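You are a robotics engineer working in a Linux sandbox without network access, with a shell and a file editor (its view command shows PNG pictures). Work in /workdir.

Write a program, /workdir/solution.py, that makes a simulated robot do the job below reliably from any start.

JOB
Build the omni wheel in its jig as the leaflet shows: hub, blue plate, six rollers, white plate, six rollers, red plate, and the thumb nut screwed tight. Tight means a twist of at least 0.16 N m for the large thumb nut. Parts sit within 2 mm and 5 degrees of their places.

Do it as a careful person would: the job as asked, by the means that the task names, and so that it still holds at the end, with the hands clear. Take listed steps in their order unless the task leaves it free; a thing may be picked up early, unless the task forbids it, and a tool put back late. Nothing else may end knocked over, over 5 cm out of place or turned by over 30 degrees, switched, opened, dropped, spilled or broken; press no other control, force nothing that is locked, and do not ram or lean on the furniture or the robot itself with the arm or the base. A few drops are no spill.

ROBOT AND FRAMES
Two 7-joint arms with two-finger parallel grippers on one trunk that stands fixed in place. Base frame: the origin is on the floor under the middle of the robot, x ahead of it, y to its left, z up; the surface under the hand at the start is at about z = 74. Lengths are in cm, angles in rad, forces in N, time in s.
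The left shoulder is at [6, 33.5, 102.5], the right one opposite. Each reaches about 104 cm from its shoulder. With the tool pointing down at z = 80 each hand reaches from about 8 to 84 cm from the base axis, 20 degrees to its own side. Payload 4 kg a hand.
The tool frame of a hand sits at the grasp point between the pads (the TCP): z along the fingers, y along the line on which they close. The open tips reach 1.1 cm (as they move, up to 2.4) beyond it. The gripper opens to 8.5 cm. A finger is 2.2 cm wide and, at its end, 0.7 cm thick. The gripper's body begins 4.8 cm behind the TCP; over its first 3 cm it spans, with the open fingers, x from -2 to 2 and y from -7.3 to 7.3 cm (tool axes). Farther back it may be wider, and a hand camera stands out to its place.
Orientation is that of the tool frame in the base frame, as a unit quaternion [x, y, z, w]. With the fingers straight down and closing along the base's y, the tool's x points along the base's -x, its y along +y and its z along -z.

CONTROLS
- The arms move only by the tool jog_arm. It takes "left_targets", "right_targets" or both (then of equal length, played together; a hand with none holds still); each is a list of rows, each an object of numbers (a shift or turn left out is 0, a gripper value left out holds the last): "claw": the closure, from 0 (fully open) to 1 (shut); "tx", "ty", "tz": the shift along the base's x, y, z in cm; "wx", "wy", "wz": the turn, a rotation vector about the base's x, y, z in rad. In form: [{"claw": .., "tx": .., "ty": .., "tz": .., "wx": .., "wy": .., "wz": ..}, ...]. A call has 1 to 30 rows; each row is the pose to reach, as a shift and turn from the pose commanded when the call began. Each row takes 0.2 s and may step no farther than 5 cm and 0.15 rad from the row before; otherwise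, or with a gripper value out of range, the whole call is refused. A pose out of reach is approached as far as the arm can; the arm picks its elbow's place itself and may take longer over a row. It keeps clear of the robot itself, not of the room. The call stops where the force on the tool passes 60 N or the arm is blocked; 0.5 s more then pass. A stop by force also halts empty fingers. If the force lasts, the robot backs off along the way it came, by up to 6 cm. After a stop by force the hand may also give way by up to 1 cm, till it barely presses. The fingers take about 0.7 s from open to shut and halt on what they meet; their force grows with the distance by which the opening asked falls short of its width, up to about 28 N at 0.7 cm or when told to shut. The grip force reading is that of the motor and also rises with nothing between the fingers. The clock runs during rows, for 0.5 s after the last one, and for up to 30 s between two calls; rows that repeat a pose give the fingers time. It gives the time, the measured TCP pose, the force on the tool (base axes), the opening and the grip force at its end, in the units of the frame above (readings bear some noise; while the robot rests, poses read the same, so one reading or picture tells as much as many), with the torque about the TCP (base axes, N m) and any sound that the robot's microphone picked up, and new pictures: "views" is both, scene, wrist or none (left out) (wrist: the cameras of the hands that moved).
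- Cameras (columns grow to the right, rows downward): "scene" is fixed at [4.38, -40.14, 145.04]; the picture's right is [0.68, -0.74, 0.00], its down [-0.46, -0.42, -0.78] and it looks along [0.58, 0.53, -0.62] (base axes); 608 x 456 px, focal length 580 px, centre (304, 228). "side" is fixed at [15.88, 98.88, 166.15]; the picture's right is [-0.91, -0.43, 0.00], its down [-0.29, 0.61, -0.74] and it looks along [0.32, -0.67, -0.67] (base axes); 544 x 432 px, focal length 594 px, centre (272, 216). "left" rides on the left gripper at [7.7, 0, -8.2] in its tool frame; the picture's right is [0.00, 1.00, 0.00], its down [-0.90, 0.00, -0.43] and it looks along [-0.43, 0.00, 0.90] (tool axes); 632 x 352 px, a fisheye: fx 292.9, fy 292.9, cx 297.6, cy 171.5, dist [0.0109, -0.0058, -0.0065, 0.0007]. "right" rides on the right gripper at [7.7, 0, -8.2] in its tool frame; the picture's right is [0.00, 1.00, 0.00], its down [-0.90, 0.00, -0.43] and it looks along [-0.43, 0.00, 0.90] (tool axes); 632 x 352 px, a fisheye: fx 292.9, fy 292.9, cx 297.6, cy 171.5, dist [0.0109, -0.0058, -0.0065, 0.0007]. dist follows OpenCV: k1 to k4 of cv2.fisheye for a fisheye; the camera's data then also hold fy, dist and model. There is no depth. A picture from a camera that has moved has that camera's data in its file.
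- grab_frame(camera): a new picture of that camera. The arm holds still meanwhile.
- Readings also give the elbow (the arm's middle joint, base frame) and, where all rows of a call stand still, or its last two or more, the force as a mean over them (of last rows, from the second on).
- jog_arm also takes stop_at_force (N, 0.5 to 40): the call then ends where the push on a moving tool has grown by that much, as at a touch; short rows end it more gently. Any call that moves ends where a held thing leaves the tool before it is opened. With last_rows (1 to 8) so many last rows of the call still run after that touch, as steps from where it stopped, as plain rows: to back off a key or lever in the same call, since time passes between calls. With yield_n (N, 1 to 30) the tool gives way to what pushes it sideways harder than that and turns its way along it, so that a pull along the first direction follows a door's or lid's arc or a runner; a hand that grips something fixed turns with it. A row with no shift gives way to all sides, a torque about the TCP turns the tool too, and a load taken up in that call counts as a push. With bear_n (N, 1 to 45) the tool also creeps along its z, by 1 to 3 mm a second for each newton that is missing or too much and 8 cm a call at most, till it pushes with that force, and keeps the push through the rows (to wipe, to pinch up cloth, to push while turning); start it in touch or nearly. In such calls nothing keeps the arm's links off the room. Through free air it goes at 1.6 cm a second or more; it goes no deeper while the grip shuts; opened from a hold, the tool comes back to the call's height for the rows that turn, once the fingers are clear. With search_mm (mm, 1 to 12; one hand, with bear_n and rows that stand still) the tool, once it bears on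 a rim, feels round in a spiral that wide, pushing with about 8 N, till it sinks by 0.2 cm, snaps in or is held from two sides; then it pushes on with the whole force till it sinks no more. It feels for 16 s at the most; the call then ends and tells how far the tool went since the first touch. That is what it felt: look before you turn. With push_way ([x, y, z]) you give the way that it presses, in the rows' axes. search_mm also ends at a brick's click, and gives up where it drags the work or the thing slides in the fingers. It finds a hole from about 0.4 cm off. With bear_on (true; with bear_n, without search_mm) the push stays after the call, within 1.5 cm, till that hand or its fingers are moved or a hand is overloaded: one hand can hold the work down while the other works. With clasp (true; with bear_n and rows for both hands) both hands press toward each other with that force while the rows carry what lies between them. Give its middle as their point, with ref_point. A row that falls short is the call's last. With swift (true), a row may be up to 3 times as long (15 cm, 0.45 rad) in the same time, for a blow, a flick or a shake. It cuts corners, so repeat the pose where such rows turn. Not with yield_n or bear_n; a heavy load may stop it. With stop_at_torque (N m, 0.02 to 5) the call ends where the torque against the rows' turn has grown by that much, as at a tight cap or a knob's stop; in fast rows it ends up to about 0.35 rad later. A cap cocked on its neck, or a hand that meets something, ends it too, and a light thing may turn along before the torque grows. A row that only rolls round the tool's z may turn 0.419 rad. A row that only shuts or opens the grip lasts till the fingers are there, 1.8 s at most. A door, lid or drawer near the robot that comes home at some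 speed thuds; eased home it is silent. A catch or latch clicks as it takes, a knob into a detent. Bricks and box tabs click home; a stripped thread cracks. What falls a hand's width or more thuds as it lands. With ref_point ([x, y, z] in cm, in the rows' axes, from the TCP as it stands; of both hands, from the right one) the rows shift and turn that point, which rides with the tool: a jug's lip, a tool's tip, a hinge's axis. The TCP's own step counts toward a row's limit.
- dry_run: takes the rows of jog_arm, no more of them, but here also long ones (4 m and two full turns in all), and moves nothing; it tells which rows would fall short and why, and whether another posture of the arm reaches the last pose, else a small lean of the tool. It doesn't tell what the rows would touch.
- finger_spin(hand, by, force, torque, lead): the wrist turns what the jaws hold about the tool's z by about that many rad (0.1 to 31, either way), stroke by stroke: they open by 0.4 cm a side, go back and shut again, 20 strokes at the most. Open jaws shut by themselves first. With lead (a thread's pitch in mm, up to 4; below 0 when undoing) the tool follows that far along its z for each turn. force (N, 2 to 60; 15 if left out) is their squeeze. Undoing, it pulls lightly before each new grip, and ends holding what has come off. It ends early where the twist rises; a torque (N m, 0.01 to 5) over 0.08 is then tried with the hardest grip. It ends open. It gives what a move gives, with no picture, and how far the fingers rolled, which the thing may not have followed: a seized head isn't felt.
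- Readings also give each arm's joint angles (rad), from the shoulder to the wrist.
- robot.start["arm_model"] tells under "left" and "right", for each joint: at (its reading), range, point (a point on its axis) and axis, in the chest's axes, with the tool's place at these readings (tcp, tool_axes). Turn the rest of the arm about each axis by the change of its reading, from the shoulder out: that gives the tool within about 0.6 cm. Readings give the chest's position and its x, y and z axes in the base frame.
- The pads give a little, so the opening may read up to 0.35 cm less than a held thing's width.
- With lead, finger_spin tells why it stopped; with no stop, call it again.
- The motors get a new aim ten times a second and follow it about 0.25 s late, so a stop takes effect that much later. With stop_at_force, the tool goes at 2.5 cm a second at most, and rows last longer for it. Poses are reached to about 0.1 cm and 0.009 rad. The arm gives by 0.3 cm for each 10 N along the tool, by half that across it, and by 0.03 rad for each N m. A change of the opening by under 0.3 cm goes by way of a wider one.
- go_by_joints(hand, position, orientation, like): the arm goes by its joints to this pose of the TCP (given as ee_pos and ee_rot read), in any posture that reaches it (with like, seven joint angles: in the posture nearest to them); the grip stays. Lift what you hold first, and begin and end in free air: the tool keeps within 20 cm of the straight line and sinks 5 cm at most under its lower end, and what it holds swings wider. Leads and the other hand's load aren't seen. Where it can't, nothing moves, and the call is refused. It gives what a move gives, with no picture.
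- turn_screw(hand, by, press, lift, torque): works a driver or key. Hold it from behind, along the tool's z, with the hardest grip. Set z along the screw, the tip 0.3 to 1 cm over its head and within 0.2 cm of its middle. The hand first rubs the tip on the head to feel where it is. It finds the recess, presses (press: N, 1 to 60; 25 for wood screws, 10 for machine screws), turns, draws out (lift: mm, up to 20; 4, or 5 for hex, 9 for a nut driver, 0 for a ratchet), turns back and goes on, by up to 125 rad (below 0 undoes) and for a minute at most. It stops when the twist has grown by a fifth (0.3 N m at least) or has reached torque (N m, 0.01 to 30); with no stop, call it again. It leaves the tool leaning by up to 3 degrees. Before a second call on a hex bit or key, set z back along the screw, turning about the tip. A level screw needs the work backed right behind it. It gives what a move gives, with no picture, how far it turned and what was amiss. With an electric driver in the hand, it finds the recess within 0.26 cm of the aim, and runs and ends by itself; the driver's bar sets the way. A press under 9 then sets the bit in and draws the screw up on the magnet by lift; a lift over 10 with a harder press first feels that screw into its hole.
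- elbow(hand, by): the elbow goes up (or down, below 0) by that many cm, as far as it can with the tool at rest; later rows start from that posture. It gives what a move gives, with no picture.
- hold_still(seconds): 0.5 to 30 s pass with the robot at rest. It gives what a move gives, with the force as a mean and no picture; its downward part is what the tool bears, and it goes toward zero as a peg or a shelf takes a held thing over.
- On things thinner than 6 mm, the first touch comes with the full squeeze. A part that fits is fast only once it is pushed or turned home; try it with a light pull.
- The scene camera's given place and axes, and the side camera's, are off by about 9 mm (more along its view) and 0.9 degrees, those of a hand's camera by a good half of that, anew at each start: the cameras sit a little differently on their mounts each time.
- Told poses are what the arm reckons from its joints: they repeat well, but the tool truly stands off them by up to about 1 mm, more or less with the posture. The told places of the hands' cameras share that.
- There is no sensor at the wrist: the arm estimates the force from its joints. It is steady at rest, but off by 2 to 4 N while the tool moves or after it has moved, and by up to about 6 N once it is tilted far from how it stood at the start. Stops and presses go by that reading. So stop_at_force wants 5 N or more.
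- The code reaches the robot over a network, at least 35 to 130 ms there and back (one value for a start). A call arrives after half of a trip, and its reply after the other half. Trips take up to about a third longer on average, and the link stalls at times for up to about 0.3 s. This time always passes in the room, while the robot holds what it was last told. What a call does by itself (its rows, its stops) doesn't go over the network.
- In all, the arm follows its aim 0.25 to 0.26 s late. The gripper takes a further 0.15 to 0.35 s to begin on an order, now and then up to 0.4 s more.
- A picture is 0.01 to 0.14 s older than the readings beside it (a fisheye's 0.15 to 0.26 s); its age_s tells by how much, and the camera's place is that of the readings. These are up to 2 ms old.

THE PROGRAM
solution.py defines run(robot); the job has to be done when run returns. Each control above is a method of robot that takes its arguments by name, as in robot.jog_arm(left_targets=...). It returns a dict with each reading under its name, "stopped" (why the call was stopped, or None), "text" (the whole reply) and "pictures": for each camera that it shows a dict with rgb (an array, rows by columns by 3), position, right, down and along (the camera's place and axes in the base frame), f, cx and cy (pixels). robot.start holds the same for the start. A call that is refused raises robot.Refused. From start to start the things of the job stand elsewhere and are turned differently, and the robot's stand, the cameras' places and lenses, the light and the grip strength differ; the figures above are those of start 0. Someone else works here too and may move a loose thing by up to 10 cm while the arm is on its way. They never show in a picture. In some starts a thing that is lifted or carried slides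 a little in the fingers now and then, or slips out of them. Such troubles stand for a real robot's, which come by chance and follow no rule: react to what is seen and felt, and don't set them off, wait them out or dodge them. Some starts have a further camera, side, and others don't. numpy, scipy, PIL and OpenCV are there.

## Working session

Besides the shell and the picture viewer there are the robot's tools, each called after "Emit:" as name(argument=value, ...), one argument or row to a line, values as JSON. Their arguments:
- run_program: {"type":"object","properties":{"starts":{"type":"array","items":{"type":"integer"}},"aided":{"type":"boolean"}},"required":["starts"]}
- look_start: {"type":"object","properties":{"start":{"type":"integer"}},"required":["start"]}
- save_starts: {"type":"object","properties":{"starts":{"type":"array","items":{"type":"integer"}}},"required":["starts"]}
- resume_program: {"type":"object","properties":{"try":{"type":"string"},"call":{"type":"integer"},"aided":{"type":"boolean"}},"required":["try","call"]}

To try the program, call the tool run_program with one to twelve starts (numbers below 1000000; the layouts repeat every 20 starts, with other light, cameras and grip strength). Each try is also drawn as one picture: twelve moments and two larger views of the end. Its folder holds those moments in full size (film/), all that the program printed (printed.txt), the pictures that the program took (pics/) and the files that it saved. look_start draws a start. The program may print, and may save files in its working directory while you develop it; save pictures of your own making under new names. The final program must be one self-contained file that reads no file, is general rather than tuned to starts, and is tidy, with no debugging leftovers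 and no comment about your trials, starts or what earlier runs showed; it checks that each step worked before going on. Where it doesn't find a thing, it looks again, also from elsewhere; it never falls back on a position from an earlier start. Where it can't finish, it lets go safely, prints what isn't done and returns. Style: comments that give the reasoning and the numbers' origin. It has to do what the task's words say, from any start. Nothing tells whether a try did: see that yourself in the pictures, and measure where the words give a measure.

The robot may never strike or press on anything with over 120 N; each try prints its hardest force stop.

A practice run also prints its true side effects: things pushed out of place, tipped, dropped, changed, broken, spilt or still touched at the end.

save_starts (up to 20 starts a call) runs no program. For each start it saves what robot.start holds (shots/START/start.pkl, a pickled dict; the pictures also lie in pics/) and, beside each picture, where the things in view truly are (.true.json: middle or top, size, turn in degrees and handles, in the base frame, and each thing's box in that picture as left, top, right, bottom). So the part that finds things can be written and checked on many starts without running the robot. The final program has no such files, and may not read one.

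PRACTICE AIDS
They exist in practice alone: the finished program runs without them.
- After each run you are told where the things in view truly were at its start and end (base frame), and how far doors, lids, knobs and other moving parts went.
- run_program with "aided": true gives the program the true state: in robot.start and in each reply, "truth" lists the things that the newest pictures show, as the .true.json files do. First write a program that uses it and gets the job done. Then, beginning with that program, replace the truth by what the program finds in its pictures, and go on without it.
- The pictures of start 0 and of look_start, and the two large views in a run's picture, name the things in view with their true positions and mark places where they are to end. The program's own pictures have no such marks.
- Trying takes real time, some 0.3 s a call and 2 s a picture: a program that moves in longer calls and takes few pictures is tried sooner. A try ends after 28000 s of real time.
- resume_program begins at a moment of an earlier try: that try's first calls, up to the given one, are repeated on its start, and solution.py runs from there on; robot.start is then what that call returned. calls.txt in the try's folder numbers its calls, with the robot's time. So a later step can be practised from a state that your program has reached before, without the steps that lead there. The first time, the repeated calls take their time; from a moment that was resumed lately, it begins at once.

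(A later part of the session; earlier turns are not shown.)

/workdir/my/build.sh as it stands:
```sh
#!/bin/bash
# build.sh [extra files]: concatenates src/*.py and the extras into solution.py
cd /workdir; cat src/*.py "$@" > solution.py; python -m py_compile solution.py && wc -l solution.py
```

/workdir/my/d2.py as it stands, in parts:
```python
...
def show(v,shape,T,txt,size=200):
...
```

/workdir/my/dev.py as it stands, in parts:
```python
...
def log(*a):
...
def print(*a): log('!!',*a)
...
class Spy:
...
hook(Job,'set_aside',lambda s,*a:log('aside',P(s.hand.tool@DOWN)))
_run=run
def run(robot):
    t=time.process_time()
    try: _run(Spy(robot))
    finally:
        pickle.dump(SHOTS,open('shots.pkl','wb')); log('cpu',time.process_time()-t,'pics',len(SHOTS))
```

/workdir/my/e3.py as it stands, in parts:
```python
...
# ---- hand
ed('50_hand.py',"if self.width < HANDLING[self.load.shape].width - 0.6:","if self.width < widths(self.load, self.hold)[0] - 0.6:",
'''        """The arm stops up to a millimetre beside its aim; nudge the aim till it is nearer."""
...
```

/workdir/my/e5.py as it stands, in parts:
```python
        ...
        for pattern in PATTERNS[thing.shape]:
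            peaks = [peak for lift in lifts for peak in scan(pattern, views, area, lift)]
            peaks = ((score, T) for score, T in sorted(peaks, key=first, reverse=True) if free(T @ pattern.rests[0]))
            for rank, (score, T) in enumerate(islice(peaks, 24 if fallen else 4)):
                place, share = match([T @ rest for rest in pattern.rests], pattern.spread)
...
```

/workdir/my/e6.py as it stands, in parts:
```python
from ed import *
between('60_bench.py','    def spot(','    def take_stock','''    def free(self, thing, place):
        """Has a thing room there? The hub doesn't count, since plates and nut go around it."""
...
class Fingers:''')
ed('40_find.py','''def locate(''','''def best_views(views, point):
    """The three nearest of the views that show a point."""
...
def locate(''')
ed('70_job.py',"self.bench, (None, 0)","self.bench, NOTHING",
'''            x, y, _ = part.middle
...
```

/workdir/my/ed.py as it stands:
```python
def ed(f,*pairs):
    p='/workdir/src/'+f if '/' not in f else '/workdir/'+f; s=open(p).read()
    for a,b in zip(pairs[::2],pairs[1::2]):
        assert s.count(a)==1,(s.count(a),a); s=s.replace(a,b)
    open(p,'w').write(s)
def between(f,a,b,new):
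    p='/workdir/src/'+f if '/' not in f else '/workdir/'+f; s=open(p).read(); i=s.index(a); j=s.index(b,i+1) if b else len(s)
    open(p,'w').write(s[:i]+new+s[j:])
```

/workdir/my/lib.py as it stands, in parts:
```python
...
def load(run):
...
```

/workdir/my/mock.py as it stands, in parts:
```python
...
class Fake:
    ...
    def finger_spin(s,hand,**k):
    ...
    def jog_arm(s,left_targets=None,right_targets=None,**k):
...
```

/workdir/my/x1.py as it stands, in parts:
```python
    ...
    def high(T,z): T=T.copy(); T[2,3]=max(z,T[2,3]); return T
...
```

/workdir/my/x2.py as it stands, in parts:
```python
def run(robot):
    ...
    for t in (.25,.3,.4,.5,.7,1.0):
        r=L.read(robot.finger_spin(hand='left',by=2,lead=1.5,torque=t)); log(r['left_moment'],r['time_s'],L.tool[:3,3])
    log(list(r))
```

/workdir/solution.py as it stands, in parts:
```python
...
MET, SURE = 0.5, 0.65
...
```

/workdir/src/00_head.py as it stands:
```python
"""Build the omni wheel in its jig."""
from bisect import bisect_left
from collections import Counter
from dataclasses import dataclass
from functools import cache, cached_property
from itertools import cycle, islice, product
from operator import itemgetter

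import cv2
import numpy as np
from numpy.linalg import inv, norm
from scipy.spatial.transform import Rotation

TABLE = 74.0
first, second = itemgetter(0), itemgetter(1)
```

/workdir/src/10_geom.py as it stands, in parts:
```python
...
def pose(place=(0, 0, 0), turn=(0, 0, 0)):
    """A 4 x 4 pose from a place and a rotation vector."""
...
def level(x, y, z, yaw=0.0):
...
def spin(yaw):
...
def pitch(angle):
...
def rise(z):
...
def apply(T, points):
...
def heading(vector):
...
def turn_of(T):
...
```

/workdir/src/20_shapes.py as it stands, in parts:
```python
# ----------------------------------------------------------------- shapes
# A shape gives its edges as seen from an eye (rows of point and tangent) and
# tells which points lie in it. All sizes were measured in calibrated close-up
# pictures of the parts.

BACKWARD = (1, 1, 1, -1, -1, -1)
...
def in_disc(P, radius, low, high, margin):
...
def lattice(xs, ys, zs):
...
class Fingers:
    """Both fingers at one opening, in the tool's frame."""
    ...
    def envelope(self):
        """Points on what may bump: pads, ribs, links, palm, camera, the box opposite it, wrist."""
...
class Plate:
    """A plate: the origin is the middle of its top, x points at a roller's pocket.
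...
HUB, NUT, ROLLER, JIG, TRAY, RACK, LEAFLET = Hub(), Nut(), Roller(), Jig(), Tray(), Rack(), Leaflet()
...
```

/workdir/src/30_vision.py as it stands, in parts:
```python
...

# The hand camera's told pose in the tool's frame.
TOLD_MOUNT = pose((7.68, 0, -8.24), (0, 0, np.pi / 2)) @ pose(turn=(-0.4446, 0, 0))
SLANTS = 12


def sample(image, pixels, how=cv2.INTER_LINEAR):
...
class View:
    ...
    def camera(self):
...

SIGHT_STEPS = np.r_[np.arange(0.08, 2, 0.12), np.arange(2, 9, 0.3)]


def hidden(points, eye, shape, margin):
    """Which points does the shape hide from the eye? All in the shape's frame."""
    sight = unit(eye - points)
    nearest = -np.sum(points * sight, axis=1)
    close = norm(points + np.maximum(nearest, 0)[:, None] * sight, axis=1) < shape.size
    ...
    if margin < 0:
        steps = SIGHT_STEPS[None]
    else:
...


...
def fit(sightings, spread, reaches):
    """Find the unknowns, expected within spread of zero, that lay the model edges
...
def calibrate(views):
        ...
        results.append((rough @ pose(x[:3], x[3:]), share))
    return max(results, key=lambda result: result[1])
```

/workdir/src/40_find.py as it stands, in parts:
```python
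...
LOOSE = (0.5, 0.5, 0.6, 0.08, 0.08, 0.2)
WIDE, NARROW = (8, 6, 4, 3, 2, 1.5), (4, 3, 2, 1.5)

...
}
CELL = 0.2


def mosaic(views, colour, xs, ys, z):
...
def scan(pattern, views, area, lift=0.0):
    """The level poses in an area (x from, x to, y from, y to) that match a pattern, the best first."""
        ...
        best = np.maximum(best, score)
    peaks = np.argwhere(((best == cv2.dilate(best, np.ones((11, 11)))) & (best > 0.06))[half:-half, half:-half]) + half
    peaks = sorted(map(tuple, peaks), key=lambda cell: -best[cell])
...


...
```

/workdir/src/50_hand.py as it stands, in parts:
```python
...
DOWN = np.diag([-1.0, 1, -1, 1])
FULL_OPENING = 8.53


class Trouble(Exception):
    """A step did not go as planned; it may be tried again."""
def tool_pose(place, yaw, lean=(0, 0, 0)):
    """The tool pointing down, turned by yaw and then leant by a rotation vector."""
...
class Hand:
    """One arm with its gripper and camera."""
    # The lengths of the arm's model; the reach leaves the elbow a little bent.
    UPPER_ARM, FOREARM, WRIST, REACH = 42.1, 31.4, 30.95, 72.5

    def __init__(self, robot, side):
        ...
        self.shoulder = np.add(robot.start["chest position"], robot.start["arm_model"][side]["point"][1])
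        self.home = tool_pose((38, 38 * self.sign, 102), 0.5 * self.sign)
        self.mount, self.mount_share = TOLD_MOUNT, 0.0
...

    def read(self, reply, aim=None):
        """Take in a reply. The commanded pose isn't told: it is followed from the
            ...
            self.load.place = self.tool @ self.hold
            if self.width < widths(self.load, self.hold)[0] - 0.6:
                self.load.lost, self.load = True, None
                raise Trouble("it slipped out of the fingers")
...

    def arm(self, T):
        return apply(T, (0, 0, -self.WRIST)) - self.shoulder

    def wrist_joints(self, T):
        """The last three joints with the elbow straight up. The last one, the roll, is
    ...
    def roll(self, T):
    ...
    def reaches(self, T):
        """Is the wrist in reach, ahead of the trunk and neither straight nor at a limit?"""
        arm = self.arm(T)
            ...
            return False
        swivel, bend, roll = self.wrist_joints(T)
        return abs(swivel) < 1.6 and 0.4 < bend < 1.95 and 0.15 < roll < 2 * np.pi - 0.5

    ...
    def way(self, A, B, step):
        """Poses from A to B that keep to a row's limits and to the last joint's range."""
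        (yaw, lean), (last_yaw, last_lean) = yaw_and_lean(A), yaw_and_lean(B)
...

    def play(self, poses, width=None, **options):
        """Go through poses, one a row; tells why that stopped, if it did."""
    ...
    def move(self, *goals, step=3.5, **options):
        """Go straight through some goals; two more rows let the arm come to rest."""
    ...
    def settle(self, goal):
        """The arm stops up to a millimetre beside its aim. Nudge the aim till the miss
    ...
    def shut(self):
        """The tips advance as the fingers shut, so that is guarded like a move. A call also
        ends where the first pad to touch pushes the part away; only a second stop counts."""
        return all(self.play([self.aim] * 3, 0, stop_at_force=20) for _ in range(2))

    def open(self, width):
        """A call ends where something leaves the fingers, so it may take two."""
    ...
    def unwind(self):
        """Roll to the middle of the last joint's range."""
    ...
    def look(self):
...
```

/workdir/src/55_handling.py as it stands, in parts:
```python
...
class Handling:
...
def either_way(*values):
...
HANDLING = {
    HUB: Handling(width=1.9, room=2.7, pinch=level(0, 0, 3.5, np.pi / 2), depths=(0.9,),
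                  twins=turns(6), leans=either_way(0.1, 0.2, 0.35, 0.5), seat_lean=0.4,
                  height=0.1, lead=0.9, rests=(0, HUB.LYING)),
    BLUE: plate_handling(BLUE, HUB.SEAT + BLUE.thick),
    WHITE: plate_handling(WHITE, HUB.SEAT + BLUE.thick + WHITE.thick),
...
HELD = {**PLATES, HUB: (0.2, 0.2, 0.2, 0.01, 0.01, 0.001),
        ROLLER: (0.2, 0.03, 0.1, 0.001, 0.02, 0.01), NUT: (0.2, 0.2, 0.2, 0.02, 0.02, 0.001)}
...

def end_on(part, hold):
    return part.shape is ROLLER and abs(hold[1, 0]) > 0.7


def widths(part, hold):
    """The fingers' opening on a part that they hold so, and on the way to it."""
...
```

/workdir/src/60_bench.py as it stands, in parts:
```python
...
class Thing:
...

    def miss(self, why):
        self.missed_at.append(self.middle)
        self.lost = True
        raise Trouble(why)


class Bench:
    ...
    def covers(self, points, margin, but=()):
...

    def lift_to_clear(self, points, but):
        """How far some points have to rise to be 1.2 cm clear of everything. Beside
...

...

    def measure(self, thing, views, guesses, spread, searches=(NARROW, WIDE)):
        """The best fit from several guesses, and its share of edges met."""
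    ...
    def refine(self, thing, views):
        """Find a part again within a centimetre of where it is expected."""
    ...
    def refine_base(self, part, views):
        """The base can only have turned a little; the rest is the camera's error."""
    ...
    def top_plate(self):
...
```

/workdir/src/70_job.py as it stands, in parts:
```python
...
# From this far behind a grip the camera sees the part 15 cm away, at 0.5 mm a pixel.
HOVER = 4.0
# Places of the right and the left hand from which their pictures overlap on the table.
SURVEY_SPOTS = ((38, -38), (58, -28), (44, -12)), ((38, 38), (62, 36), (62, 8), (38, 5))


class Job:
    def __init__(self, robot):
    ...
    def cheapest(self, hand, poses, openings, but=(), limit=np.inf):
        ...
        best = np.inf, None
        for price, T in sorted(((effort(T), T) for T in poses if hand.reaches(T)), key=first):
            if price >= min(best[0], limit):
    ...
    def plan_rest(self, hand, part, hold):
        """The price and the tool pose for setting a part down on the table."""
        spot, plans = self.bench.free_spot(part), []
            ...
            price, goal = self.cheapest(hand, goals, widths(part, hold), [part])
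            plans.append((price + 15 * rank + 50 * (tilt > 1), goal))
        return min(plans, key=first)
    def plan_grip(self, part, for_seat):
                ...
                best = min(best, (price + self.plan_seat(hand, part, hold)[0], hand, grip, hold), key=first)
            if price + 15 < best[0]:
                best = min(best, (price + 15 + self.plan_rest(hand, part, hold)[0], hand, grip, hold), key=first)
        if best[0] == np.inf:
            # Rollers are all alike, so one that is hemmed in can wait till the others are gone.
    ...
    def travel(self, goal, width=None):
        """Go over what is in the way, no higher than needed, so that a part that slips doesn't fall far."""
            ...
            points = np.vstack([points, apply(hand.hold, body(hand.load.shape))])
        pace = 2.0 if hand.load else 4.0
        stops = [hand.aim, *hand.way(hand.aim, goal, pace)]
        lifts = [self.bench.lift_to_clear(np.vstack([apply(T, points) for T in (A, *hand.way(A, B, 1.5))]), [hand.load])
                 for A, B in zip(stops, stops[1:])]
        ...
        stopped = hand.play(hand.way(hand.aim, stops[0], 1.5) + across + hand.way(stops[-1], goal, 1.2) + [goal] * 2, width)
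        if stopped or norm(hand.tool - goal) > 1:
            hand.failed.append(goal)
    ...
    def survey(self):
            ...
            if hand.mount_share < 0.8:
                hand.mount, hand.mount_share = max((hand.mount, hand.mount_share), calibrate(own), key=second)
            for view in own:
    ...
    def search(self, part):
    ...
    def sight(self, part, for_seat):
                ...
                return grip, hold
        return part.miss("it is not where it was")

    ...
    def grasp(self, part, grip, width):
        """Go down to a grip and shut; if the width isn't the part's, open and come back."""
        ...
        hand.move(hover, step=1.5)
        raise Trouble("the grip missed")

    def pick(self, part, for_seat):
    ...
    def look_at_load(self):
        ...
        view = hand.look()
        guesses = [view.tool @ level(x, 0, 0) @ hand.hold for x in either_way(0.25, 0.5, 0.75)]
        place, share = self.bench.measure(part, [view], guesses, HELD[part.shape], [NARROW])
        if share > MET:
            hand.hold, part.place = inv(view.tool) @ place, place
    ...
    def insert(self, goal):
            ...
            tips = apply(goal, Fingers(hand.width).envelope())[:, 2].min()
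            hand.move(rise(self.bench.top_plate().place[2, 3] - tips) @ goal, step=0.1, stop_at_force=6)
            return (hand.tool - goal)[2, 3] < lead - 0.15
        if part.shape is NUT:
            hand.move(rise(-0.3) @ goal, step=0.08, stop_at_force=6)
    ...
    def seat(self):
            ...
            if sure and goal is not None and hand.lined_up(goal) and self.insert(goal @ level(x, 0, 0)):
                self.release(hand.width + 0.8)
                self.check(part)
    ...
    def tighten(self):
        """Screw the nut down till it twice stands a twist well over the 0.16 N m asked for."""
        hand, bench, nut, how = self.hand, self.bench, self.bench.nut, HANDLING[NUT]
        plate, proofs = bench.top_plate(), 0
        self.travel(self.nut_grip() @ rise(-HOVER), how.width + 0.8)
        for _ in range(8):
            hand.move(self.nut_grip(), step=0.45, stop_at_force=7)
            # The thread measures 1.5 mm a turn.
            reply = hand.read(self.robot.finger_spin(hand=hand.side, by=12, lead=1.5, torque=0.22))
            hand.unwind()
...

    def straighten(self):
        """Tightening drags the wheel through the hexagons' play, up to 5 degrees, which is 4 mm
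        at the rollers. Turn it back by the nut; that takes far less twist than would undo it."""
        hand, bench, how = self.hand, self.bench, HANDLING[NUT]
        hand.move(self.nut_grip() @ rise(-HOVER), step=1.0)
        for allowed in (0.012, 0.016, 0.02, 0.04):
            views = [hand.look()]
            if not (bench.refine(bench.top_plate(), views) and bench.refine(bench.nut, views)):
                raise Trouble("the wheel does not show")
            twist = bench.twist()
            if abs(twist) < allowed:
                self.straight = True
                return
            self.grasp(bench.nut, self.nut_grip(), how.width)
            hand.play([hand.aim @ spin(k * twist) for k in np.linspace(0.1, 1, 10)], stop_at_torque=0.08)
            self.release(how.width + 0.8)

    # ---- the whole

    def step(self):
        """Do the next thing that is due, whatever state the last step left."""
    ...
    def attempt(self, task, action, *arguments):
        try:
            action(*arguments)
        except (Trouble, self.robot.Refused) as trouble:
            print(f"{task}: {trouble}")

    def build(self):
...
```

```bash
cd /workdir/my && python - <<'E'
from ed import *
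between('60_bench.py','    def lift_to_clear(','    def measure(','''    def shift_to_clear(self, points, but):
        """The least shift that gets some points 1.2 cm clear of everything: upward and, if that is not
        enough, backward. Beside the leaflet, which is too tall to be passed over, less room has to do."""
        def clear(shift):
            shifted = points + shift
            return not self.covers(shifted, 1.2, [*but, self.leaflet]) and not self.covers(shifted, 0.3, but)

        lifts = np.maximum(np.arange(1.2, 14, 0.3) + TABLE - points[:, 2].min(), 0)
        shifts = np.vstack([lattice(0, 0, lifts), lattice(-np.arange(12), 0, lifts[-1])])
        return shifts[bisect_left(shifts[:-1], True, key=clear)]

''')
between('70_job.py','        lifts = [self.bench.lift_to_clear','        if stopped or norm','''        sweeps = [np.vstack([apply(T, points) for T in (A, *hand.way(A, B, 1.5))]) for A, B in pairwise(stops)]
        shifts = [self.bench.shift_to_clear(sweep, [hand.load]) for sweep in sweeps]
        stops = [pose(max(pair, key=norm)) @ T for T, pair in zip(stops, pairwise([shifts[0], *shifts, shifts[-1]]))]
        up, down = rise(shifts[0][2]) @ hand.aim, rise(shifts[-1][2]) @ goal
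        across = [T for A, B in pairwise([up, *stops, down]) if norm(A - B) > 0.01 for T in hand.way(A, B, 1.1 * pace)]
        stopped = hand.play(hand.way(hand.aim, up, 1.5) + across + hand.way(down, goal, 1.2) + [goal] * 2, width)
''')
ed('00_head.py','islice, product','islice, pairwise, product')
ed('70_job.py','''        raise Trouble("the grip missed")
''','''        raise part.miss("the grip missed")
''','return part.miss(','raise part.miss(',
'''            hand.move(rise(self.bench.top_plate().place[2, 3] - tips) @ goal, step=0.1, stop_at_force=6)
            return (hand.tool - goal)[2, 3] < lead - 0.15
''','''            short = self.bench.top_plate().place[2, 3] - tips
            hand.move(rise(short) @ goal, step=0.1, stop_at_force=6)
            return (hand.tool - goal)[2, 3] < max(short + 0.18, lead - 0.15)
''','''        guesses = [view.tool @ level(x, 0, 0) @ hand.hold for x in either_way(0.25, 0.5, 0.75)]
        place, share = self.bench.measure(part, [view], guesses, HELD[part.shape], [NARROW])
''','''        slides = product((0, 0.4, 0.8, -0.4) if part.shape is not ROLLER else (0,), either_way(0.25, 0.5, 0.75))
        guesses = [view.tool @ level(x, 0, z) @ hand.hold for z, x in slides]
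        place, share = self.bench.measure(part, [view], guesses, HELD[part.shape], [NARROW])
''')
ed('60_bench.py','''        self.lost = True
        raise Trouble(why)
''','''        self.lost = True
        return Trouble(why)
''')
E
python --version; grep -h "held" ../runs/0{08,10,11}_start*/log.txt | grep -v jog | python -c "
import sys,re,numpy as np
for l in sys.stdin:
    m=re.search(r'held (\S+) \((.*?)\)',l)
    if m:
        d=np.array(eval(m[2]))
        if np.linalg.norm(d)>2.5 or float(m[1])<.6: print(l.strip()[:100])
" | head -40
```

```text
Python 3.13.15
[35] held 0.57 (0.3,-0.3,-0.1) (-0.1,0.2,-0.0) err(-1,-0,0) tt0 base 0.99
[42] held 0.57 (-0.7,0.2,-0.0) (-0.3,0.3,0.0) err(-1,1,0) tt0 base 0.82
[50] held 0.96 (-0.3,0.0,3.5) (0.0,-0.1,-0.0) err(0,-0,0) tt1 base 0.59
[286] held 0.58 (-0.1,0.1,0.2) (-0.0,0.2,-0.2) err(-3,2,6) tt80 base 0.99
[296] held 0.57 (-0.0,0.0,0.2) (-0.0,0.2,-0.1) err(-3,2,7) tt80 base 0.99
[25] held 0.59 (0.8,-0.1,-0.2) (-0.3,0.4,0.0) err(-1,1,1) tt0 base 1.00
[103] held 0.86 (3.0,-0.0,-1.8) (0.0,-0.3,-0.0) err(0,-0,0) tt90 base 0.97
[25] held 0.59 (-0.6,0.5,-0.4) (-0.4,0.1,0.0) err(-0,-1,1) tt0 base 0.89
[97] held 0.81 (-2.8,-0.1,-0.7) (-0.0,-0.4,0.1) err(-0,-0,0) tt89 base 0.93
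[188] held 0.45 (0.0,0.0,0.0) (0.0,0.0,0.0) err(-1,0,6) tt0 base 0.22
[190] held 0.44 (0.0,0.0,0.0) (0.0,0.0,0.0) err(-0,0,6) tt0 base 0.23
[234] held 0.86 (-1.8,-0.1,2.8) (0.0,0.6,0.4) err(-0,-2,-2) tt93 base 0.95
[25] held 0.53 (-0.3,0.1,-0.2) (-0.7,-0.3,0.1) err(-2,0,2) tt0 base 0.98
[91] held 0.86 (-2.1,0.0,-2.6) (0.0,-0.5,-0.1) err(-0,-0,1) tt90 base 0.98
[415] held 0.81 (-3.7,0.0,-1.4) (0.0,-0.1,-0.0) err(-0,-0,2) tt90 base 0.97
```

```bash
cd /workdir/my && python - <<'E'
from ed import *
between('70_job.py','        slides = product(','        self.bench.refine_base(part, [view])','''        for z in (0, 0.4, -0.4, 0.8):
            guesses = [view.tool @ level(x, 0, z) @ hand.hold for x in either_way(0.25, 0.5, 0.75)]
            place, share = self.bench.measure(part, [view], guesses, HELD[part.shape], [NARROW])
            if share > MET:
                hand.hold, part.place = inv(view.tool) @ place, place
                break
''')
E
for k in 44 53; do sed -n '/tightening/,$p' ../runs/011_start$k/log.txt | grep -v "check\|refine thumb" | cut -c1-250; done; tail -25 ../runs/011_start53/calls.txt | cut -c1-100; python mock.py 0 2 11 18 2>&1 | tail -8 | cut -c1-200
```

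```text
[546] == ['tightening'] 775s
[549]    > finger_spin fingers rolled: 12.008 strokes: 5
[553]    > finger_spin fingers rolled: 12.008 strokes: 5
[557]    > finger_spin fingers rolled: 5.463 strokes: 4 stopped: the twist at the wrist rose to the torque asked for
[561]    > finger_spin fingers rolled: 0.035 strokes: 2 stopped: the twist at the wrist rose to the torque asked for
[563] == ['straightening'] 944s
[565] refine red plate 0.97 (54.47,0.08,80.16) y-64.0 t0.1 err(-0,1,1) tt0
[567] width 3.15
[568]    > jog_arm stopped in row 3 (left hand): the torque grew by the amount asked
[571] refine red plate 0.98 (54.48,0.09,80.17) y-63.2 t0.1 err(-0,1,1) tt0
[573] width 3.15
[574]    > jog_arm stopped in row 6 (left hand): the torque grew by the amount asked
[577] refine red plate 0.98 (54.50,0.09,80.18) y-61.6 t0.0 err(-0,1,1) tt0
[579] width 3.15
[583] refine red plate 0.99 (54.46,0.09,80.16) y-59.7 t0.1 err(-0,1,1) tt0
[584] !! The wheel is built and its nut is tight.
[584] cpu 37.97 pics 100
[426] == ['tightening'] 744s
[429]    > finger_spin fingers rolled: 12.008 strokes: 5
[433]    > finger_spin fingers rolled: 12.008 strokes: 5
[437]    > finger_spin fingers rolled: 5.288 strokes: 4 stopped: the twist at the wrist rose to the torque asked for
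[441]    > finger_spin fingers rolled: 0.035 strokes: 2 stopped: the twist at the wrist rose to the torque asked for
[443] == ['straightening'] 916s
[445] refine red plate 0.98 (59.52,-0.05,80.16) y-62.8 t0.3 err(0,-1,1) tt0
[447] width 3.17
[448]    > jog_arm stopped in row 7 (left hand): the torque grew by the amount asked
[451] refine red plate 0.98 (59.50,-0.05,80.17) y-61.0 t0.3 err(0,-0,1) tt0
[453] width 3.17
[454]    > jog_arm stopped in row 10 (left hand): the torque grew by the amount asked
[457] refine red plate 0.98 (59.52,-0.05,80.17) y-60.1 t0.3 err(0,-0,1) tt0
[458] !! The wheel is built and its nut is tight.
[458] cpu 52.84 pics 92
434 864.2 s jog_arm
435 864.3 s grab_frame
436 866.1 s jog_arm
437 897.2 s finger_spin
438 900.2 s jog_arm
439 900.3 s grab_frame
440 901.8 s jog_arm
441 914.8 s finger_spin
442 916.1 s jog_arm
443 916.2 s grab_frame
444 918.2 s jog_arm
445 918.3 s grab_frame
446 921.5 s jog_arm
447 923.1 s jog_arm
448 925.2 s jog_arm
449 927.0 s jog_arm
450 929.0 s jog_arm
451 929.1 s grab_frame
452 932.2 s jog_arm
453 934.0 s jog_arm
454 936.9 s jog_arm
455 938.7 s jog_arm
456 940.5 s jog_arm
457 940.6 s grab_frame
458 945.9 s jog_arm
0 531s calls195 pics70 cpu13 aside0/t0
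2 525s calls194 pics70 cpu12 thumb nut:l29 aside29/t0
11 536s calls197 pics70 cpu12 hub:r11 blue plate:r0 thumb nut:l29 aside29/t0
18 532s calls196 pics70 cpu12 thumb nut:l20 aside23/t0
```

```bash
cd /workdir && cat > my/x4.py <<'E'

def run(robot):
    h=Hand(robot,'left'); out=open('tq.txt','w')
    h.move(h.aim@rise(4),step=.45,stop_at_force=7); h.shut(); y0=h.tool
    def rep(tag):
        r=h.read(robot.hold_still(seconds=.5),h.aim); m=r['left_moment'][2]
        builtins_print(f"{turn_of(inv(y0)@h.tool)[2]:.3f}:{m:.2f}",end=' ',file=out,flush=True); return m
    m0=rep('')
    for k in range(26):
        h.play([h.aim@spin(.012)]*2)
        if abs(rep('cw')-m0)>.4: break
    builtins_print('\nccw',file=out)
    for k in range(40):
        h.play([h.aim@spin(-.02)]*2); rep('ccw')
builtins_print=print
E
my/build.sh my/x4.py
```

```text
1706 solution.py
```

Emit:
resume_program(
  try="011_start53",
  call=457,
  aided=true,
)

```text
start 53: the program ran to its end; ended at 1053 s after 105 calls; force stops 0; side effects: omni nut is still touched; picture: runs/012_start53/film.png
truly, at the start (base frame, cm): hex hub middle [59.8, 5.9, 77.6], turned -173.0 degrees; lower plate middle [57.2, 21.9, 76.5], turned -88.0 degrees; roller middle [63.7, -28.2, 76.2], turned 160.0 degrees; roller middle [59.4, -26.6, 76.2], turned 160.0 degrees; roller middle [55.1, -25.0, 76.2], turned 160.0 degrees; roller middle [50.8, -23.4, 76.2], turned 160.0 degrees; roller middle [65.8, -22.5, 76.2], turned 160.0 degrees; roller middle [61.5, -20.9, 76.2], turned 160.0 degrees; middle plate middle [56.8, 35.5, 77.2], turned -88.0 degrees; roller middle [57.2, -19.3, 76.2], turned 160.0 degrees; roller middle [52.8, -17.8, 76.2], turned 160.0 degrees; roller middle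 [67.9, -16.9, 76.2], turned 160.0 degrees; roller middle [63.5, -15.3, 76.2], turned 160.0 degrees; roller middle [59.2, -13.7, 76.2], turned 160.0 degrees; roller middle [54.9, -12.1, 76.2], turned 160.0 degrees; upper plate middle [70.2, 22.3, 76.4], turned -88.0 degrees
truly, at the end (base frame, cm): hex hub middle [59.5, 0.0, 77.7], turned -147.0 degrees; lower plate middle [59.5, 0.0, 76.3], turned -87.0 degrees; roller middle [55.2, -2.8, 76.5], turned -147.0 degrees; roller middle [63.8, 2.8, 76.5], turned -147.0 degrees; roller middle [64.1, -2.3, 76.5], turned 153.0 degrees; roller middle [54.9, 2.3, 76.5], turned 153.0 degrees; roller middle [59.3, 5.2, 76.5], turned -87.0 degrees; roller middle [59.8, -5.2, 76.5], turned 93.0 degrees; middle plate middle [59.5, 0.0, 78.0], turned -87.0 degrees; roller middle [64.7, 0.2, 78.9], turned -177.0 degrees; roller middle [54.3, -0.3, 78.9], turned -177.0 degrees; roller middle [61.9, 4.5, 78.9], turned -117.0 degrees; roller middle [57.2, -4.6, 78.9], turned -118.0 degrees; roller middle [56.7, 4.3, 78.9], turned -57.0 degrees; roller middle [62.3, -4.3, 78.9], turned 123.0 degrees; upper plate middle [59.5, 0.0, 79.6], turned -87.0 degrees
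```

```bash
cd /workdir; cat runs/012_start53/tq.txt
```

```text
0.000:-0.13 0.009:-0.10 0.027:-0.01 0.035:-0.09 0.050:0.02 0.061:-0.15 0.071:-0.03 0.080:0.06 0.092:0.13 0.104:0.18 0.113:0.10 0.124:0.31 
ccw
0.113:0.10 0.099:0.04 0.075:-0.14 0.052:-0.08 0.035:-0.08 0.015:-0.03 -0.004:-0.02 -0.023:-0.24 -0.043:-0.27 -0.060:-0.28 -0.076:-0.26 -0.093:-0.40 -0.117:-0.24 -0.136:-0.43 -0.160:-0.37 -0.179:-0.27 -0.197:-0.24 -0.221:-0.24 -0.241:-0.31 -0.261:-0.31 -0.284:-0.20 -0.304:-0.28 -0.320:-0.30 -0.342:-0.20 -0.364:-0.09 -0.386:-0.11 -0.402:-0.20 -0.426:-0.18 -0.444:-0.12 -0.464:0.10 -0.486:0.07 -0.506:-0.14 -0.524:-0.08 -0.546:0.02 -0.564:0.01 -0.586:-0.05 -0.604:-0.06 -0.628:-0.24 -0.648:-0.13 -0.666:-0.16 
```

```bash
cd /workdir/my && cp -r ../src ../src_011b && cat > ../src/00_head.py <<'E'
"""Build the omni wheel in its jig: hub, blue plate, six rollers, white plate,
six rollers, red plate, and the thumb nut screwed tight.

Only the hands' cameras are used. They are calibrated on the fingers that they
show. A thing is first suggested by its colours, then measured by laying a model
of its edges on the pictures. The parts have less play than the arm has error, so
each is measured three times: just before the grip, in the fingers over its seat
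in one picture with the wheel, and in its seat after the release.

Job.step does whatever is due from what is known then. So a part that was moved,
slipped out or sits askew is simply looked for, taken and put in again.

Lengths are in cm, angles in rad, forces in N; a pose is a 4 x 4 matrix.
"""
from bisect import bisect_left
from collections import Counter
from dataclasses import dataclass
from functools import cache, cached_property
from itertools import cycle, islice, pairwise, product
from operator import itemgetter

import cv2
import numpy as np
from numpy.linalg import inv, norm
from scipy.spatial.transform import Rotation

TABLE = 74.0   # the height of its top, as the job states it

E
sed -i 's/key=first/key=itemgetter(0)/g; s/key=second/key=itemgetter(1)/g; s/key=lambda result: result\[1\]/key=itemgetter(1)/' ../src/*.py
python - <<'E'
from ed import *
between('70_job.py','    def straighten(','    # ---- the whole','''    def straighten(self):
        """Tightening drags the wheel through the hexagons' play, up to 5 degrees, which is 4 mm
        at the rollers. Turn it back by the nut; that takes far less twist than would undo it."""
        hand, bench, how = self.hand, self.bench, HANDLING[NUT]
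        self.travel(self.nut_grip() @ rise(-HOVER), how.width + LET_GO)
        for allowed in (0.012, 0.02, 0.035):   # 0.6, 1 and 1.8 mm at the rollers
            views = [hand.look()]
            if not (bench.refine(bench.top_plate(), views) and bench.refine(bench.nut, views)):
                raise Trouble("the wheel does not show")
            twist = bench.twist()
            if abs(twist) < allowed:
                self.straight = True
                return
            self.grasp(bench.nut, self.nut_grip(), how.width)
            hand.play([hand.aim @ spin(k * twist) for k in np.linspace(0.1, 1, 10)], stop_at_torque=TIGHT)
            self.release(how.width + LET_GO)
        self.tight = False
        raise Trouble("the nut may have turned without the wheel")

''')
ed('70_job.py','''HOVER = 4.0
''','''HOVER = 4.0
# The fingers open by this much to let go: enough to clear the part, too little to meet its neighbours.
LET_GO = 0.8
# The twist asked for is 0.16 N m; a third more covers the error of the arm's estimate.
TIGHT = 0.22
''','self.release(hand.width + 0.8)','self.release(hand.width + LET_GO)','''rise(-HOVER), how.width + 0.8)
        for _ in range(8)''','''rise(-HOVER), how.width + LET_GO)
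        for _ in range(8)''','torque=0.22))','torque=TIGHT))',
'''"""Screw the nut down till it twice stands a twist well over the 0.16 N m asked for."""''','''"""Screw the nut on till it shows down on the plate and has twice stood the twist there."""''',
'# The thread measures 1.5 mm a turn.','# The thread measures 1.5 mm a turn, so the stud takes about five; look after every two.')
ed('50_hand.py','''        swivel, bend, roll = self.wrist_joints(T)
        return abs(swivel) < 1.6 and 0.4 < bend < 1.95 and 0.15 < roll < 2 * np.pi - 0.5''','''        swivel, bend, rolled = self.wrist_joints(T)
        return abs(swivel) < 1.6 and 0.4 < bend < 1.95 and 0.15 < rolled < 2 * np.pi - 0.5''')
E
cd ..; awk 'length>120{print FILENAME":"FNR": "$0}' src/*.py; python -m pyflakes --version 2>&1 | head -1; python - <<'E'
import pickle,numpy as np
s=pickle.load(open('/workdir/shots/0/start.pkl','rb')); print(np.round(s['arm_model']['left']['range'],2).tolist())
E
```

```text
src/20_shapes.py:209:         return shaft | in_disc(P, self.FLANGE, self.STUB, self.SEAT, margin) | in_disc(P, self.STUD, 0, self.TOP, margin)
src/30_vision.py:44:         edges = (cv2.Canny(dx.astype(np.int16), dy.astype(np.int16), 25, 45, L2gradient=True) > 0) & (self.finger_mask == 0)
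src/30_vision.py:82:         offset = offsets[2:-2][best] + 0.25 * (low[at] - high[at]) / np.minimum(low[at] - 2 * peak[at] + high[at], -1e-6)
src/50_hand.py:60:         bend = np.arccos(np.clip((far ** 2 + self.FOREARM ** 2 - self.UPPER_ARM ** 2) / (2 * far * self.FOREARM), -1, 1))
src/55_handling.py:27:     return Handling(width=2 * Plate.NOTCH, room=2.9, pinch=spin(np.pi / 2), depths=(plate.star - 0.12, plate.star - 0.4),
src/60_bench.py:99:         """Take over a fit if it is good. A tilt under 3 degrees is the fit's own error, as is a part sunk in the table."""
src/60_bench.py:137:             peaks = sorted((peak for lift in lifts for peak in scan(pattern, views, area, lift)), key=itemgetter(0))[::-1]
src/70_job.py:78:                 best = min(best, (price + 15 + self.plan_rest(hand, part, hold)[0], hand, grip, hold), key=itemgetter(0))
python3.13: No module named pyflakes
[[-3.05, 3.05], [-2.2, 2.2], [-3.05, 3.05], [0.03, 2.53], [-3.05, 3.05], [-2.04, 2.04], [-3.05, 3.05]]
```

```bash
cd /workdir/my && python - <<'E'
from ed import *
ed('20_shapes.py','''        return shaft | in_disc(P, self.FLANGE, self.STUB, self.SEAT, margin) | in_disc(P, self.STUD, 0, self.TOP, margin)
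''','''        flange = in_disc(P, self.FLANGE, self.STUB, self.SEAT, margin)
        return shaft | flange | in_disc(P, self.STUD, 0, self.TOP, margin)
''','''# A shape gives its edges as seen from an eye (rows of point and tangent) and
# tells which points lie in it. All sizes were measured in calibrated close-up
# pictures of the parts.
''','''# A shape gives its edges as seen from an eye (rows of point and tangent), tells
# which points P lie within a margin of it, and has the size of a ball around it.
# The dimensions come from calibrated close-up pictures of the things.
''')
ed('30_vision.py','''# The hand camera's told pose in the tool's frame.
TOLD_MOUNT = pose((7.68, 0, -8.24), (0, 0, np.pi / 2)) @ pose(turn=(-0.4446, 0, 0))
SLANTS = 12
''','''# The hand camera's told pose in the tool's frame.
TOLD_MOUNT = pose((7.68, 0, -8.24), (0, 0, np.pi / 2)) @ roll(-0.4446)
# Edges are sorted by their direction into this many classes.
SLANTS = 12
''','''        edges = (cv2.Canny(dx.astype(np.int16), dy.astype(np.int16), 25, 45, L2gradient=True) > 0) & (self.finger_mask == 0)
''','''        # A Sobel response of 45 is a slope of 6 levels a pixel, twice what the grain makes.
        edges = cv2.Canny(dx.astype(np.int16), dy.astype(np.int16), 25, 45, L2gradient=True) > self.finger_mask
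''','''        offset = offsets[2:-2][best] + 0.25 * (low[at] - high[at]) / np.minimum(low[at] - 2 * peak[at] + high[at], -1e-6)
''','''        # The top of a parabola through three samples places the edge between them.
        curvature = np.minimum(low[at] - 2 * peak[at] + high[at], -1e-6)
        offset = offsets[2:-2][best] + 0.25 * (low[at] - high[at]) / curvature
''','''SIGHT_STEPS = np.r_[np.arange(0.08, 2, 0.12), np.arange(2, 9, 0.3)]


def hidden(points, eye, shape, margin):
    """Which points does the shape hide from the eye? All in the shape's frame."""
''','''def hidden(points, eye, shape, margin):
    """Which points does the shape hide from the eye? All in the shape's frame. A margin
    below zero is for the shape's own points, next to which the sight is probed finely."""
''','steps = SIGHT_STEPS[None]','steps = np.r_[0.08:2:0.12, 2:9:0.3][None]')
ed('40_find.py','''WIDE, NARROW = (8,''','''# How far from the model's edges those of the picture are sought, round by round, in px.
WIDE, NARROW = (8,''','''}
CELL = 0.2
''','''}
CELL = 0.2   # of a map of the table; the survey's pictures have 1 to 2 mm a pixel
''','''    peaks = np.argwhere(((best''','''    # The wood's grain scores under 0.06.
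    peaks = np.argwhere(((best''')
ed('50_hand.py','''        bend = np.arccos(np.clip((far ** 2 + self.FOREARM ** 2 - self.UPPER_ARM ** 2) / (2 * far * self.FOREARM), -1, 1))
        forearm = spin(heading(arm)) @ pitch(bend - np.arcsin(arm[2] / far))
''','''        cosine = (far ** 2 + self.FOREARM ** 2 - self.UPPER_ARM ** 2) / (2 * far * self.FOREARM)
        forearm = spin(heading(arm)) @ pitch(np.arccos(np.clip(cosine, -1, 1)) - np.arcsin(arm[2] / far))
''','''    """One arm with its gripper and camera."""
''','''    """One arm with its gripper and camera. tool is its measured pose and aim the commanded
    one; load is the part in the fingers and hold that part's pose in the tool's frame."""
''','''FULL_OPENING = 8.53
''','''FULL_OPENING = 8.53   # as the gripper reads it
# The force reading errs by up to 4 N in motion; this much is a sure touch that harms nothing.
TOUCH = 6.5
''','''        self.home = tool_pose(''','''        # Home is 28 cm over the table and far enough out to leave the middle to the other arm.
        self.home = tool_pose(''','''            if self.width < widths(self.load, self.hold)[0] - 0.6:
''','''            if self.width < widths(self.load, self.hold)[0] - 0.6:   # the pads give by 0.35 at most
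''','''    def arm(self, T):
''','''    def arm(self, T):
        """From the shoulder to the wrist."""
''','''"""Is the wrist in reach, ahead of the trunk and neither straight nor at a limit?"""''',
'''"""Is the wrist in reach, ahead of the trunk, not straight and well within the model's ranges?"""''',
'''"""Poses from A to B that keep to a row's limits and to the last joint's range."""''',
'''"""Poses from A to B that keep under a row's 0.15 rad and within the last joint's range."""''',
'stop_at_force=20)','stop_at_force=3 * TOUCH)')
ed('55_handling.py','''    return Handling(width=2 * Plate.NOTCH, room=2.9, pinch=spin(np.pi / 2), depths=(plate.star - 0.12, plate.star - 0.4),
''','''    return Handling(width=2 * Plate.NOTCH, room=2.9, pinch=spin(np.pi / 2),
                    depths=(plate.star - 0.12, plate.star - 0.4),
''','''def end_on(part, hold):
''','''def end_on(part, hold):
    """Is it a roller that is held by the ends of its pin?"""
''')
ed('60_bench.py','''        """Take over a fit if it is good. A tilt under 3 degrees is the fit's own error, as is a part sunk in the table."""
''','''        """Take over a good fit. A tilt under 3 degrees is the fit's own error, as is a part sunk in the table."""
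''','''            peaks = sorted((peak for lift in lifts for peak in scan(pattern, views, area, lift)), key=itemgetter(0))[::-1]
''','''            peaks = [peak for lift in lifts for peak in scan(pattern, views, area, lift)]
            peaks.sort(key=itemgetter(0), reverse=True)
''','''    def miss(self, why):
''','''    def miss(self, why):
        """Note that the part could not be had where it was thought to be."""
''')
ed('70_job.py','''            if price + 15 < best[0]:
                best = min(best, (price + 15 + self.plan_rest(hand, part, hold)[0], hand, grip, hold), key=itemgetter(0))
''','''            price += REGRIP
            if price < best[0]:
                best = min(best, (price + self.plan_rest(hand, part, hold)[0], hand, grip, hold), key=itemgetter(0))
''','plans.append((price + 15 * rank + 50 * (tilt > 1), goal))','plans.append((price + REGRIP * (rank + 3 * (tilt > 1)), goal))',
'''# Places of the right and the left hand''','''# Prices only rank plans. Taking a part twice costs as much as leaning the tool by 0.75 rad.
REGRIP = 15
# Places of the right and the left hand''',
'''        """The price and the tool pose for setting a part down on the table."""''','''        """The price and the tool pose for setting a part down on the table, on its side only as a last resort."""''',
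'''        try:
            action(*arguments)
        except (Trouble, self.robot.Refused) as trouble:
''','''        """A mishap, a refused call or a computation that breaks down only costs this try."""
        try:
            action(*arguments)
        except (Trouble, self.robot.Refused, ValueError, cv2.error) as trouble:
''','''        pace = 2.0 if hand.load else 4.0
''','''        pace = 2.0 if hand.load else 4.0   # a row: 10 or 20 cm a second
''')
import re
s=open('../src/70_job.py').read(); print(re.findall(r'stop_at_force=\d+',s))
s=re.sub(r'stop_at_force=[67]\b','stop_at_force=TOUCH',s); open('../src/70_job.py','w').write(s)
E
sed -n '/---- taking a part/,/---- the nut/p' ../src/70_job.py
```

```text
['stop_at_force=7', 'stop_at_force=7', 'stop_at_force=6', 'stop_at_force=7', 'stop_at_force=6', 'stop_at_force=6', 'stop_at_force=6', 'stop_at_force=8', 'stop_at_force=7']
    # ---- taking a part

    def sight(self, part, for_seat):
        """Bring a hand over a part and find it afresh, for it may have been moved. Gives the grip and the hold."""
        hand, grip, hold = self.plan_grip(part, for_seat)
        for _ in range(4):
            self.use(hand)
            opening, views = widths(part, hold)[1], []
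            if not part.racked:
                # A second picture, from the side, tells the height.
                sides = [grip @ pose((x, y, -HOVER - 3)) for x in (0, 4) for y in (7, -7)]
                side = self.cheapest(hand, sides, [opening])[1]
                if side is not None:
                    self.travel(side, opening)
                    views.append(hand.look())
            self.travel(grip @ rise(-HOVER), opening)
            if not self.bench.refine(part, [hand.look(), *views]):
                break
            hand, grip, hold = self.plan_grip(part, for_seat)
            if hand is self.hand and hand.lined_up(grip) and widths(part, hold)[1] == opening:
                return grip, hold
        raise part.miss("it is not where it was")

    def enter_notches(self, grip):
        """Feed the fingers into a plate's notches, which leave them half a millimetre a side; where
        they catch on the corners, try beside. Wide open fingers are shorter, so the tool dips for it."""
        hand, opening, inside = self.hand, self.hand.width, 2 * Plate.STEP - 0.5
        dip = Fingers.reach(2 * Plate.NOTCH) - Fingers.reach(inside)
        for x in either_way(0.07, 0.14):
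            if hand.move(grip @ level(x, 0, dip), step=0.3, stop_at_force=TOUCH):
                return False
            hand.settle(hand.aim)
            hand.play([hand.aim] * 3, inside)
            if hand.width < inside + 0.2:
                return not hand.move(hand.aim @ rise(-dip))
            hand.open(opening)
        return False

    def grasp(self, part, grip, width):
        """Go down to a grip and shut; if the width isn't the part's, open and come back."""
        hand = self.hand
        hover, opening = hand.aim, hand.width
        if (not hand.move(grip @ rise(-2.5), grip, step=0.45, stop_at_force=TOUCH)
                and (part not in self.bench.plates or self.enter_notches(grip))
                and not hand.shut() and abs(hand.width - width) < 0.35):
            return
        hand.open(opening)
        hand.move(hover, step=1.5)
        raise part.miss("the grip missed")

    def pick(self, part, for_seat):
        grip, hold = self.sight(part, for_seat)
        self.grasp(part, grip, widths(part, hold)[0])
        hand = self.hand
        # The pads centre the part between them; the other ways it stays where it was.
        hand.hold = pose((inv(hand.tool) @ grip)[:3, 3] * (1, 0, 1)) @ hold
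        hand.load, part.racked = part, False

    # ---- putting it down

    def release(self, opening):
        self.hand.open(opening)
        self.hand.move(self.hand.aim @ rise(-HOVER), step=1.0)

    def set_down(self):
        """Lower the held part till it touches, and let go."""
        hand, part = self.hand, self.hand.load
        hand.move(rise(TABLE - 0.6 - lowest(part.shape, part.place)) @ hand.aim, step=0.15, stop_at_force=TOUCH)
        self.release(widths(part, hand.hold)[1])

    def set_aside(self):
        goal = self.plan_rest(self.hand, self.hand.load, self.hand.hold)[1]
        if goal is not None:
            self.travel(rise(1.2) @ goal)
        self.set_down()

    def look_at_load(self):
        """One picture tells how the part sits in the fingers and where its base is;
        errors of the camera's pose cancel between the two."""
        hand, part = self.hand, self.hand.load
        view = hand.look()
        for z in (0, 0.4, -0.4, 0.8):
            guesses = [view.tool @ level(x, 0, z) @ hand.hold for x in either_way(0.25, 0.5, 0.75)]
            place, share = self.bench.measure(part, [view], guesses, HELD[part.shape], [NARROW])
            if share > MET:
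                hand.hold, part.place = inv(view.tool) @ place, place
                break
        self.bench.refine_base(part, [view])
        return share > MET

    def insert(self, goal):
        """Lower the part into its seat. Tells whether it got past the rim."""
        hand, part = self.hand, self.hand.load
        lead = HANDLING[part.shape].lead
        entry = rise(lead + 0.2) @ goal
        if hand.move(entry, step=0.4, stop_at_force=TOUCH):
            return False
        hand.settle(entry)
        if part.shape is ROLLER:
            # The tips stop on the plate, with the barrel in its pocket and the pins just over their slots.
            tips = apply(goal, Fingers(hand.width).envelope())[:, 2].min()
            short = self.bench.top_plate().place[2, 3] - tips
            hand.move(rise(short) @ goal, step=0.1, stop_at_force=TOUCH)
            return (hand.tool - goal)[2, 3] < max(short + 0.18, lead - 0.15)
        if part.shape is NUT:
            hand.move(rise(-0.3) @ goal, step=0.08, stop_at_force=TOUCH)
            # The first turn is about the nut's own axis, wherever it sits in the fingers.
            nut = hand.aim @ hand.hold
            hand.play([nut @ level(0, 0, -0.12 * k, -2.2 * k) @ inv(hand.hold) for k in np.linspace(0.05, 1, 20)])
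            return True
        for _ in range(3):
            if (hand.tool - goal)[2, 3] > lead - 0.3:
                hand.move(rise(lead - 0.45) @ goal, step=0.08, stop_at_force=TOUCH)
            if (hand.tool - goal)[2, 3] < lead - 0.3:
                hand.move(rise(-0.1) @ goal, step=0.25, stop_at_force=8)
            if (hand.tool - goal)[2, 3] < 0.3:
                break
            # The hexagons have 0.3 mm of play, less than the arm's error: feel for the way in.
            hand.play([hand.aim] * 3, bear_n=10, search_mm=2.5, push_way=[0, 0, -1])
            goal = level(*(hand.tool - goal)[:2, 3], 0) @ goal
        return (hand.tool - goal)[2, 3] < lead - 0.3

    def check(self, part):
        """See that a part lies in its seat."""
        bench, views = self.bench, [self.hand.look()]
        bench.refine_base(part, views)
        guesses = [bench.nearest_seat(part), levelled(part.place)]
        seen = bench.update(part, *bench.measure(part, views, guesses, SEATED[part.shape], [NARROW]))
        part.seated = seen and bench.in_seat(part)
        if not part.seated:
            part.lost = True
            raise Trouble("it does not show in its seat")

    def seat(self):
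        """Put the held part in the wheel, or aside if this grip doesn't allow that. Later tries go a little
        to either side along the tool's x, which one picture can mistake for a change of height."""
        hand, part = self.hand, self.hand.load
        goal = self.plan_seat(hand, part, hand.hold)[1]
        for tries, x in enumerate((0, *either_way(0.08, 0.16))):
            if goal is None:
                break
            self.travel(rise(HANDLING[part.shape].lead + 1.3) @ goal)
            sure = self.look_at_load() or tries > 0
            goal = self.plan_seat(hand, part, hand.hold)[1]
            if sure and goal is not None and hand.lined_up(goal) and self.insert(goal @ level(x, 0, 0)):
                self.release(hand.width + LET_GO)
                self.check(part)
                return
        self.set_aside()

    # ---- the nut
```

```bash
cd /workdir/my && python - <<'E'
from ed import *
between('70_job.py','    def insert(','    def check(','''    def insert(self, goal):
        """Lower the held part into its seat, aiming finely 2 mm over the rim. Tells whether it got past that."""
        hand, shape = self.hand, self.hand.load.shape
        lead = HANDLING[shape].lead
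        entry = rise(lead + 0.2) @ goal
        if hand.move(entry, step=0.4, stop_at_force=TOUCH):
            return False
        hand.settle(entry)
        if shape is NUT:
            self.start_thread(goal)
            return True
        return self.lay_roller(goal, lead) if shape is ROLLER else self.join_hexagons(goal, lead)

    def lay_roller(self, goal, lead):
        """The tips stop on the plate, with the barrel in its pocket and the pins just over their slots."""
        hand = self.hand
        short = self.bench.top_plate().place[2, 3] - apply(goal, Fingers(hand.width).envelope())[:, 2].min()
        hand.move(rise(short) @ goal, step=0.1, stop_at_force=TOUCH)
        return (hand.tool - goal)[2, 3] < max(short + 0.18, lead - 0.15)

    def join_hexagons(self, goal, lead):
        """Creep over the rim, then slide home. Heights are known to 3 mm."""
        hand = self.hand
        for _ in range(3):
            if (hand.tool - goal)[2, 3] > lead - 0.3:
                hand.move(rise(lead - 0.45) @ goal, step=0.08, stop_at_force=TOUCH)
            if (hand.tool - goal)[2, 3] < lead - 0.3:
                hand.move(rise(-0.1) @ goal, step=0.25, stop_at_force=TOUCH + 1.5)   # the flats rub
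            if (hand.tool - goal)[2, 3] < 0.3:
                break
            # The hexagons have 0.3 mm of play, less than the arm's error: feel for the way in.
            hand.play([hand.aim] * 3, bear_n=10, search_mm=2.5, push_way=[0, 0, -1])
            goal = level(*(hand.tool - goal)[:2, 3], 0) @ goal
        return (hand.tool - goal)[2, 3] < lead - 0.3

    def start_thread(self, goal):
        """Bear lightly on the stud and give the nut a third of a turn about its own axis,
        wherever it sits in the fingers, so that it stays on when they let go."""
        hand = self.hand
        hand.move(rise(-0.3) @ goal, step=0.08, stop_at_force=TOUCH)
        nut = hand.aim @ hand.hold
        hand.play([nut @ level(0, 0, -0.12 * k, -2.2 * k) @ inv(hand.hold) for k in np.linspace(0.05, 1, 20)])

''')
ed('70_job.py','# a row: 10 or 20 cm a second','# for each row, which makes 10 or 20 cm a second',
'''        """One picture tells how the part sits in the fingers and where its base is;
        errors of the camera's pose cancel between the two."""''','''        """One picture tells how the part sits in the fingers, where it may have slid, and
        where its base is; errors of the camera's pose cancel between the two."""''')
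s=open('dev.py').read()
s=s.replace('''    try: _run(Spy(robot))
''','''    try:
        _run(Spy(robot))
        if 'truth' in robot.start and JOB[0].straight: undo(JOB[0])
''').replace('_run=run\n','''def undo(j):
    h=j.hand; j.travel(j.nut_grip()@rise(-HOVER),3.95); j.grasp(j.bench.nut,j.nut_grip(),3.15); M=[]
    for k in range(30):
        r=h.read(h.robot.jog_arm(**{h.side+'_targets':[dict(wz=.03)]})); M.append(r[h.side+'_moment'][2])
    M=np.reshape(M,(-1,3)).mean(1); log('undo',M[-2:].mean()-M)
    h.read(h.robot.finger_spin(hand=h.side,by=3,lead=1.5,torque=.22)); h.unwind(); j.straighten(); j.withdraw()
_run=run
''')
open('dev.py','w').write(s)
E
cd ..; awk 'length>120{print FILENAME":"FNR": "$0}' src/*.py; cd my; (python mock.py 0 1 2 3 4 5 6 7 8 9 > o0 2>&1 &  python mock.py 10 11 12 13 14 15 16 17 18 19 > o1 2>&1; wait; cat o0 o1 | cut -c1-110)
```

```text
0 531s calls195 pics70 cpu14 aside0/t0
1 505s calls186 pics68 cpu12
2 525s calls194 pics70 cpu13 thumb nut:l29 aside29/t0
3 507s calls186 pics68 cpu12 roller 1:r6 roller 5:r6
4 506s calls185 pics68 cpu12 hub:r0 blue plate:r0
5 539s calls199 pics70 cpu14 roller 5:l0 roller 6:l0 thumb nut:l11 aside11/t0
6 505s calls186 pics68 cpu11
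7 511s calls187 pics68 cpu11
8 510s calls185 pics68 cpu11 hub:l11
9 507s calls187 pics68 cpu11
10 531s calls194 pics72 cpu17 hub:r29 aside70/t0 hub:r0 blue plate:r0
11 536s calls197 pics70 cpu13 hub:r11 blue plate:r0 thumb nut:l29 aside29/t0
12 512s calls187 pics68 cpu12 hub:r6 blue plate:r0
13 501s calls184 pics68 cpu12
14 505s calls185 pics68 cpu12 hub:l6
15 508s calls186 pics68 cpu12
16 528s calls196 pics70 cpu13 roller 1:l0 roller 2:l0 thumb nut:l11 aside11/t0
17 511s calls187 pics68 cpu11
18 532s calls196 pics70 cpu12 thumb nut:l20 aside23/t0
19 507s calls187 pics67 cpu11 hub:r0 blue plate:r0
```

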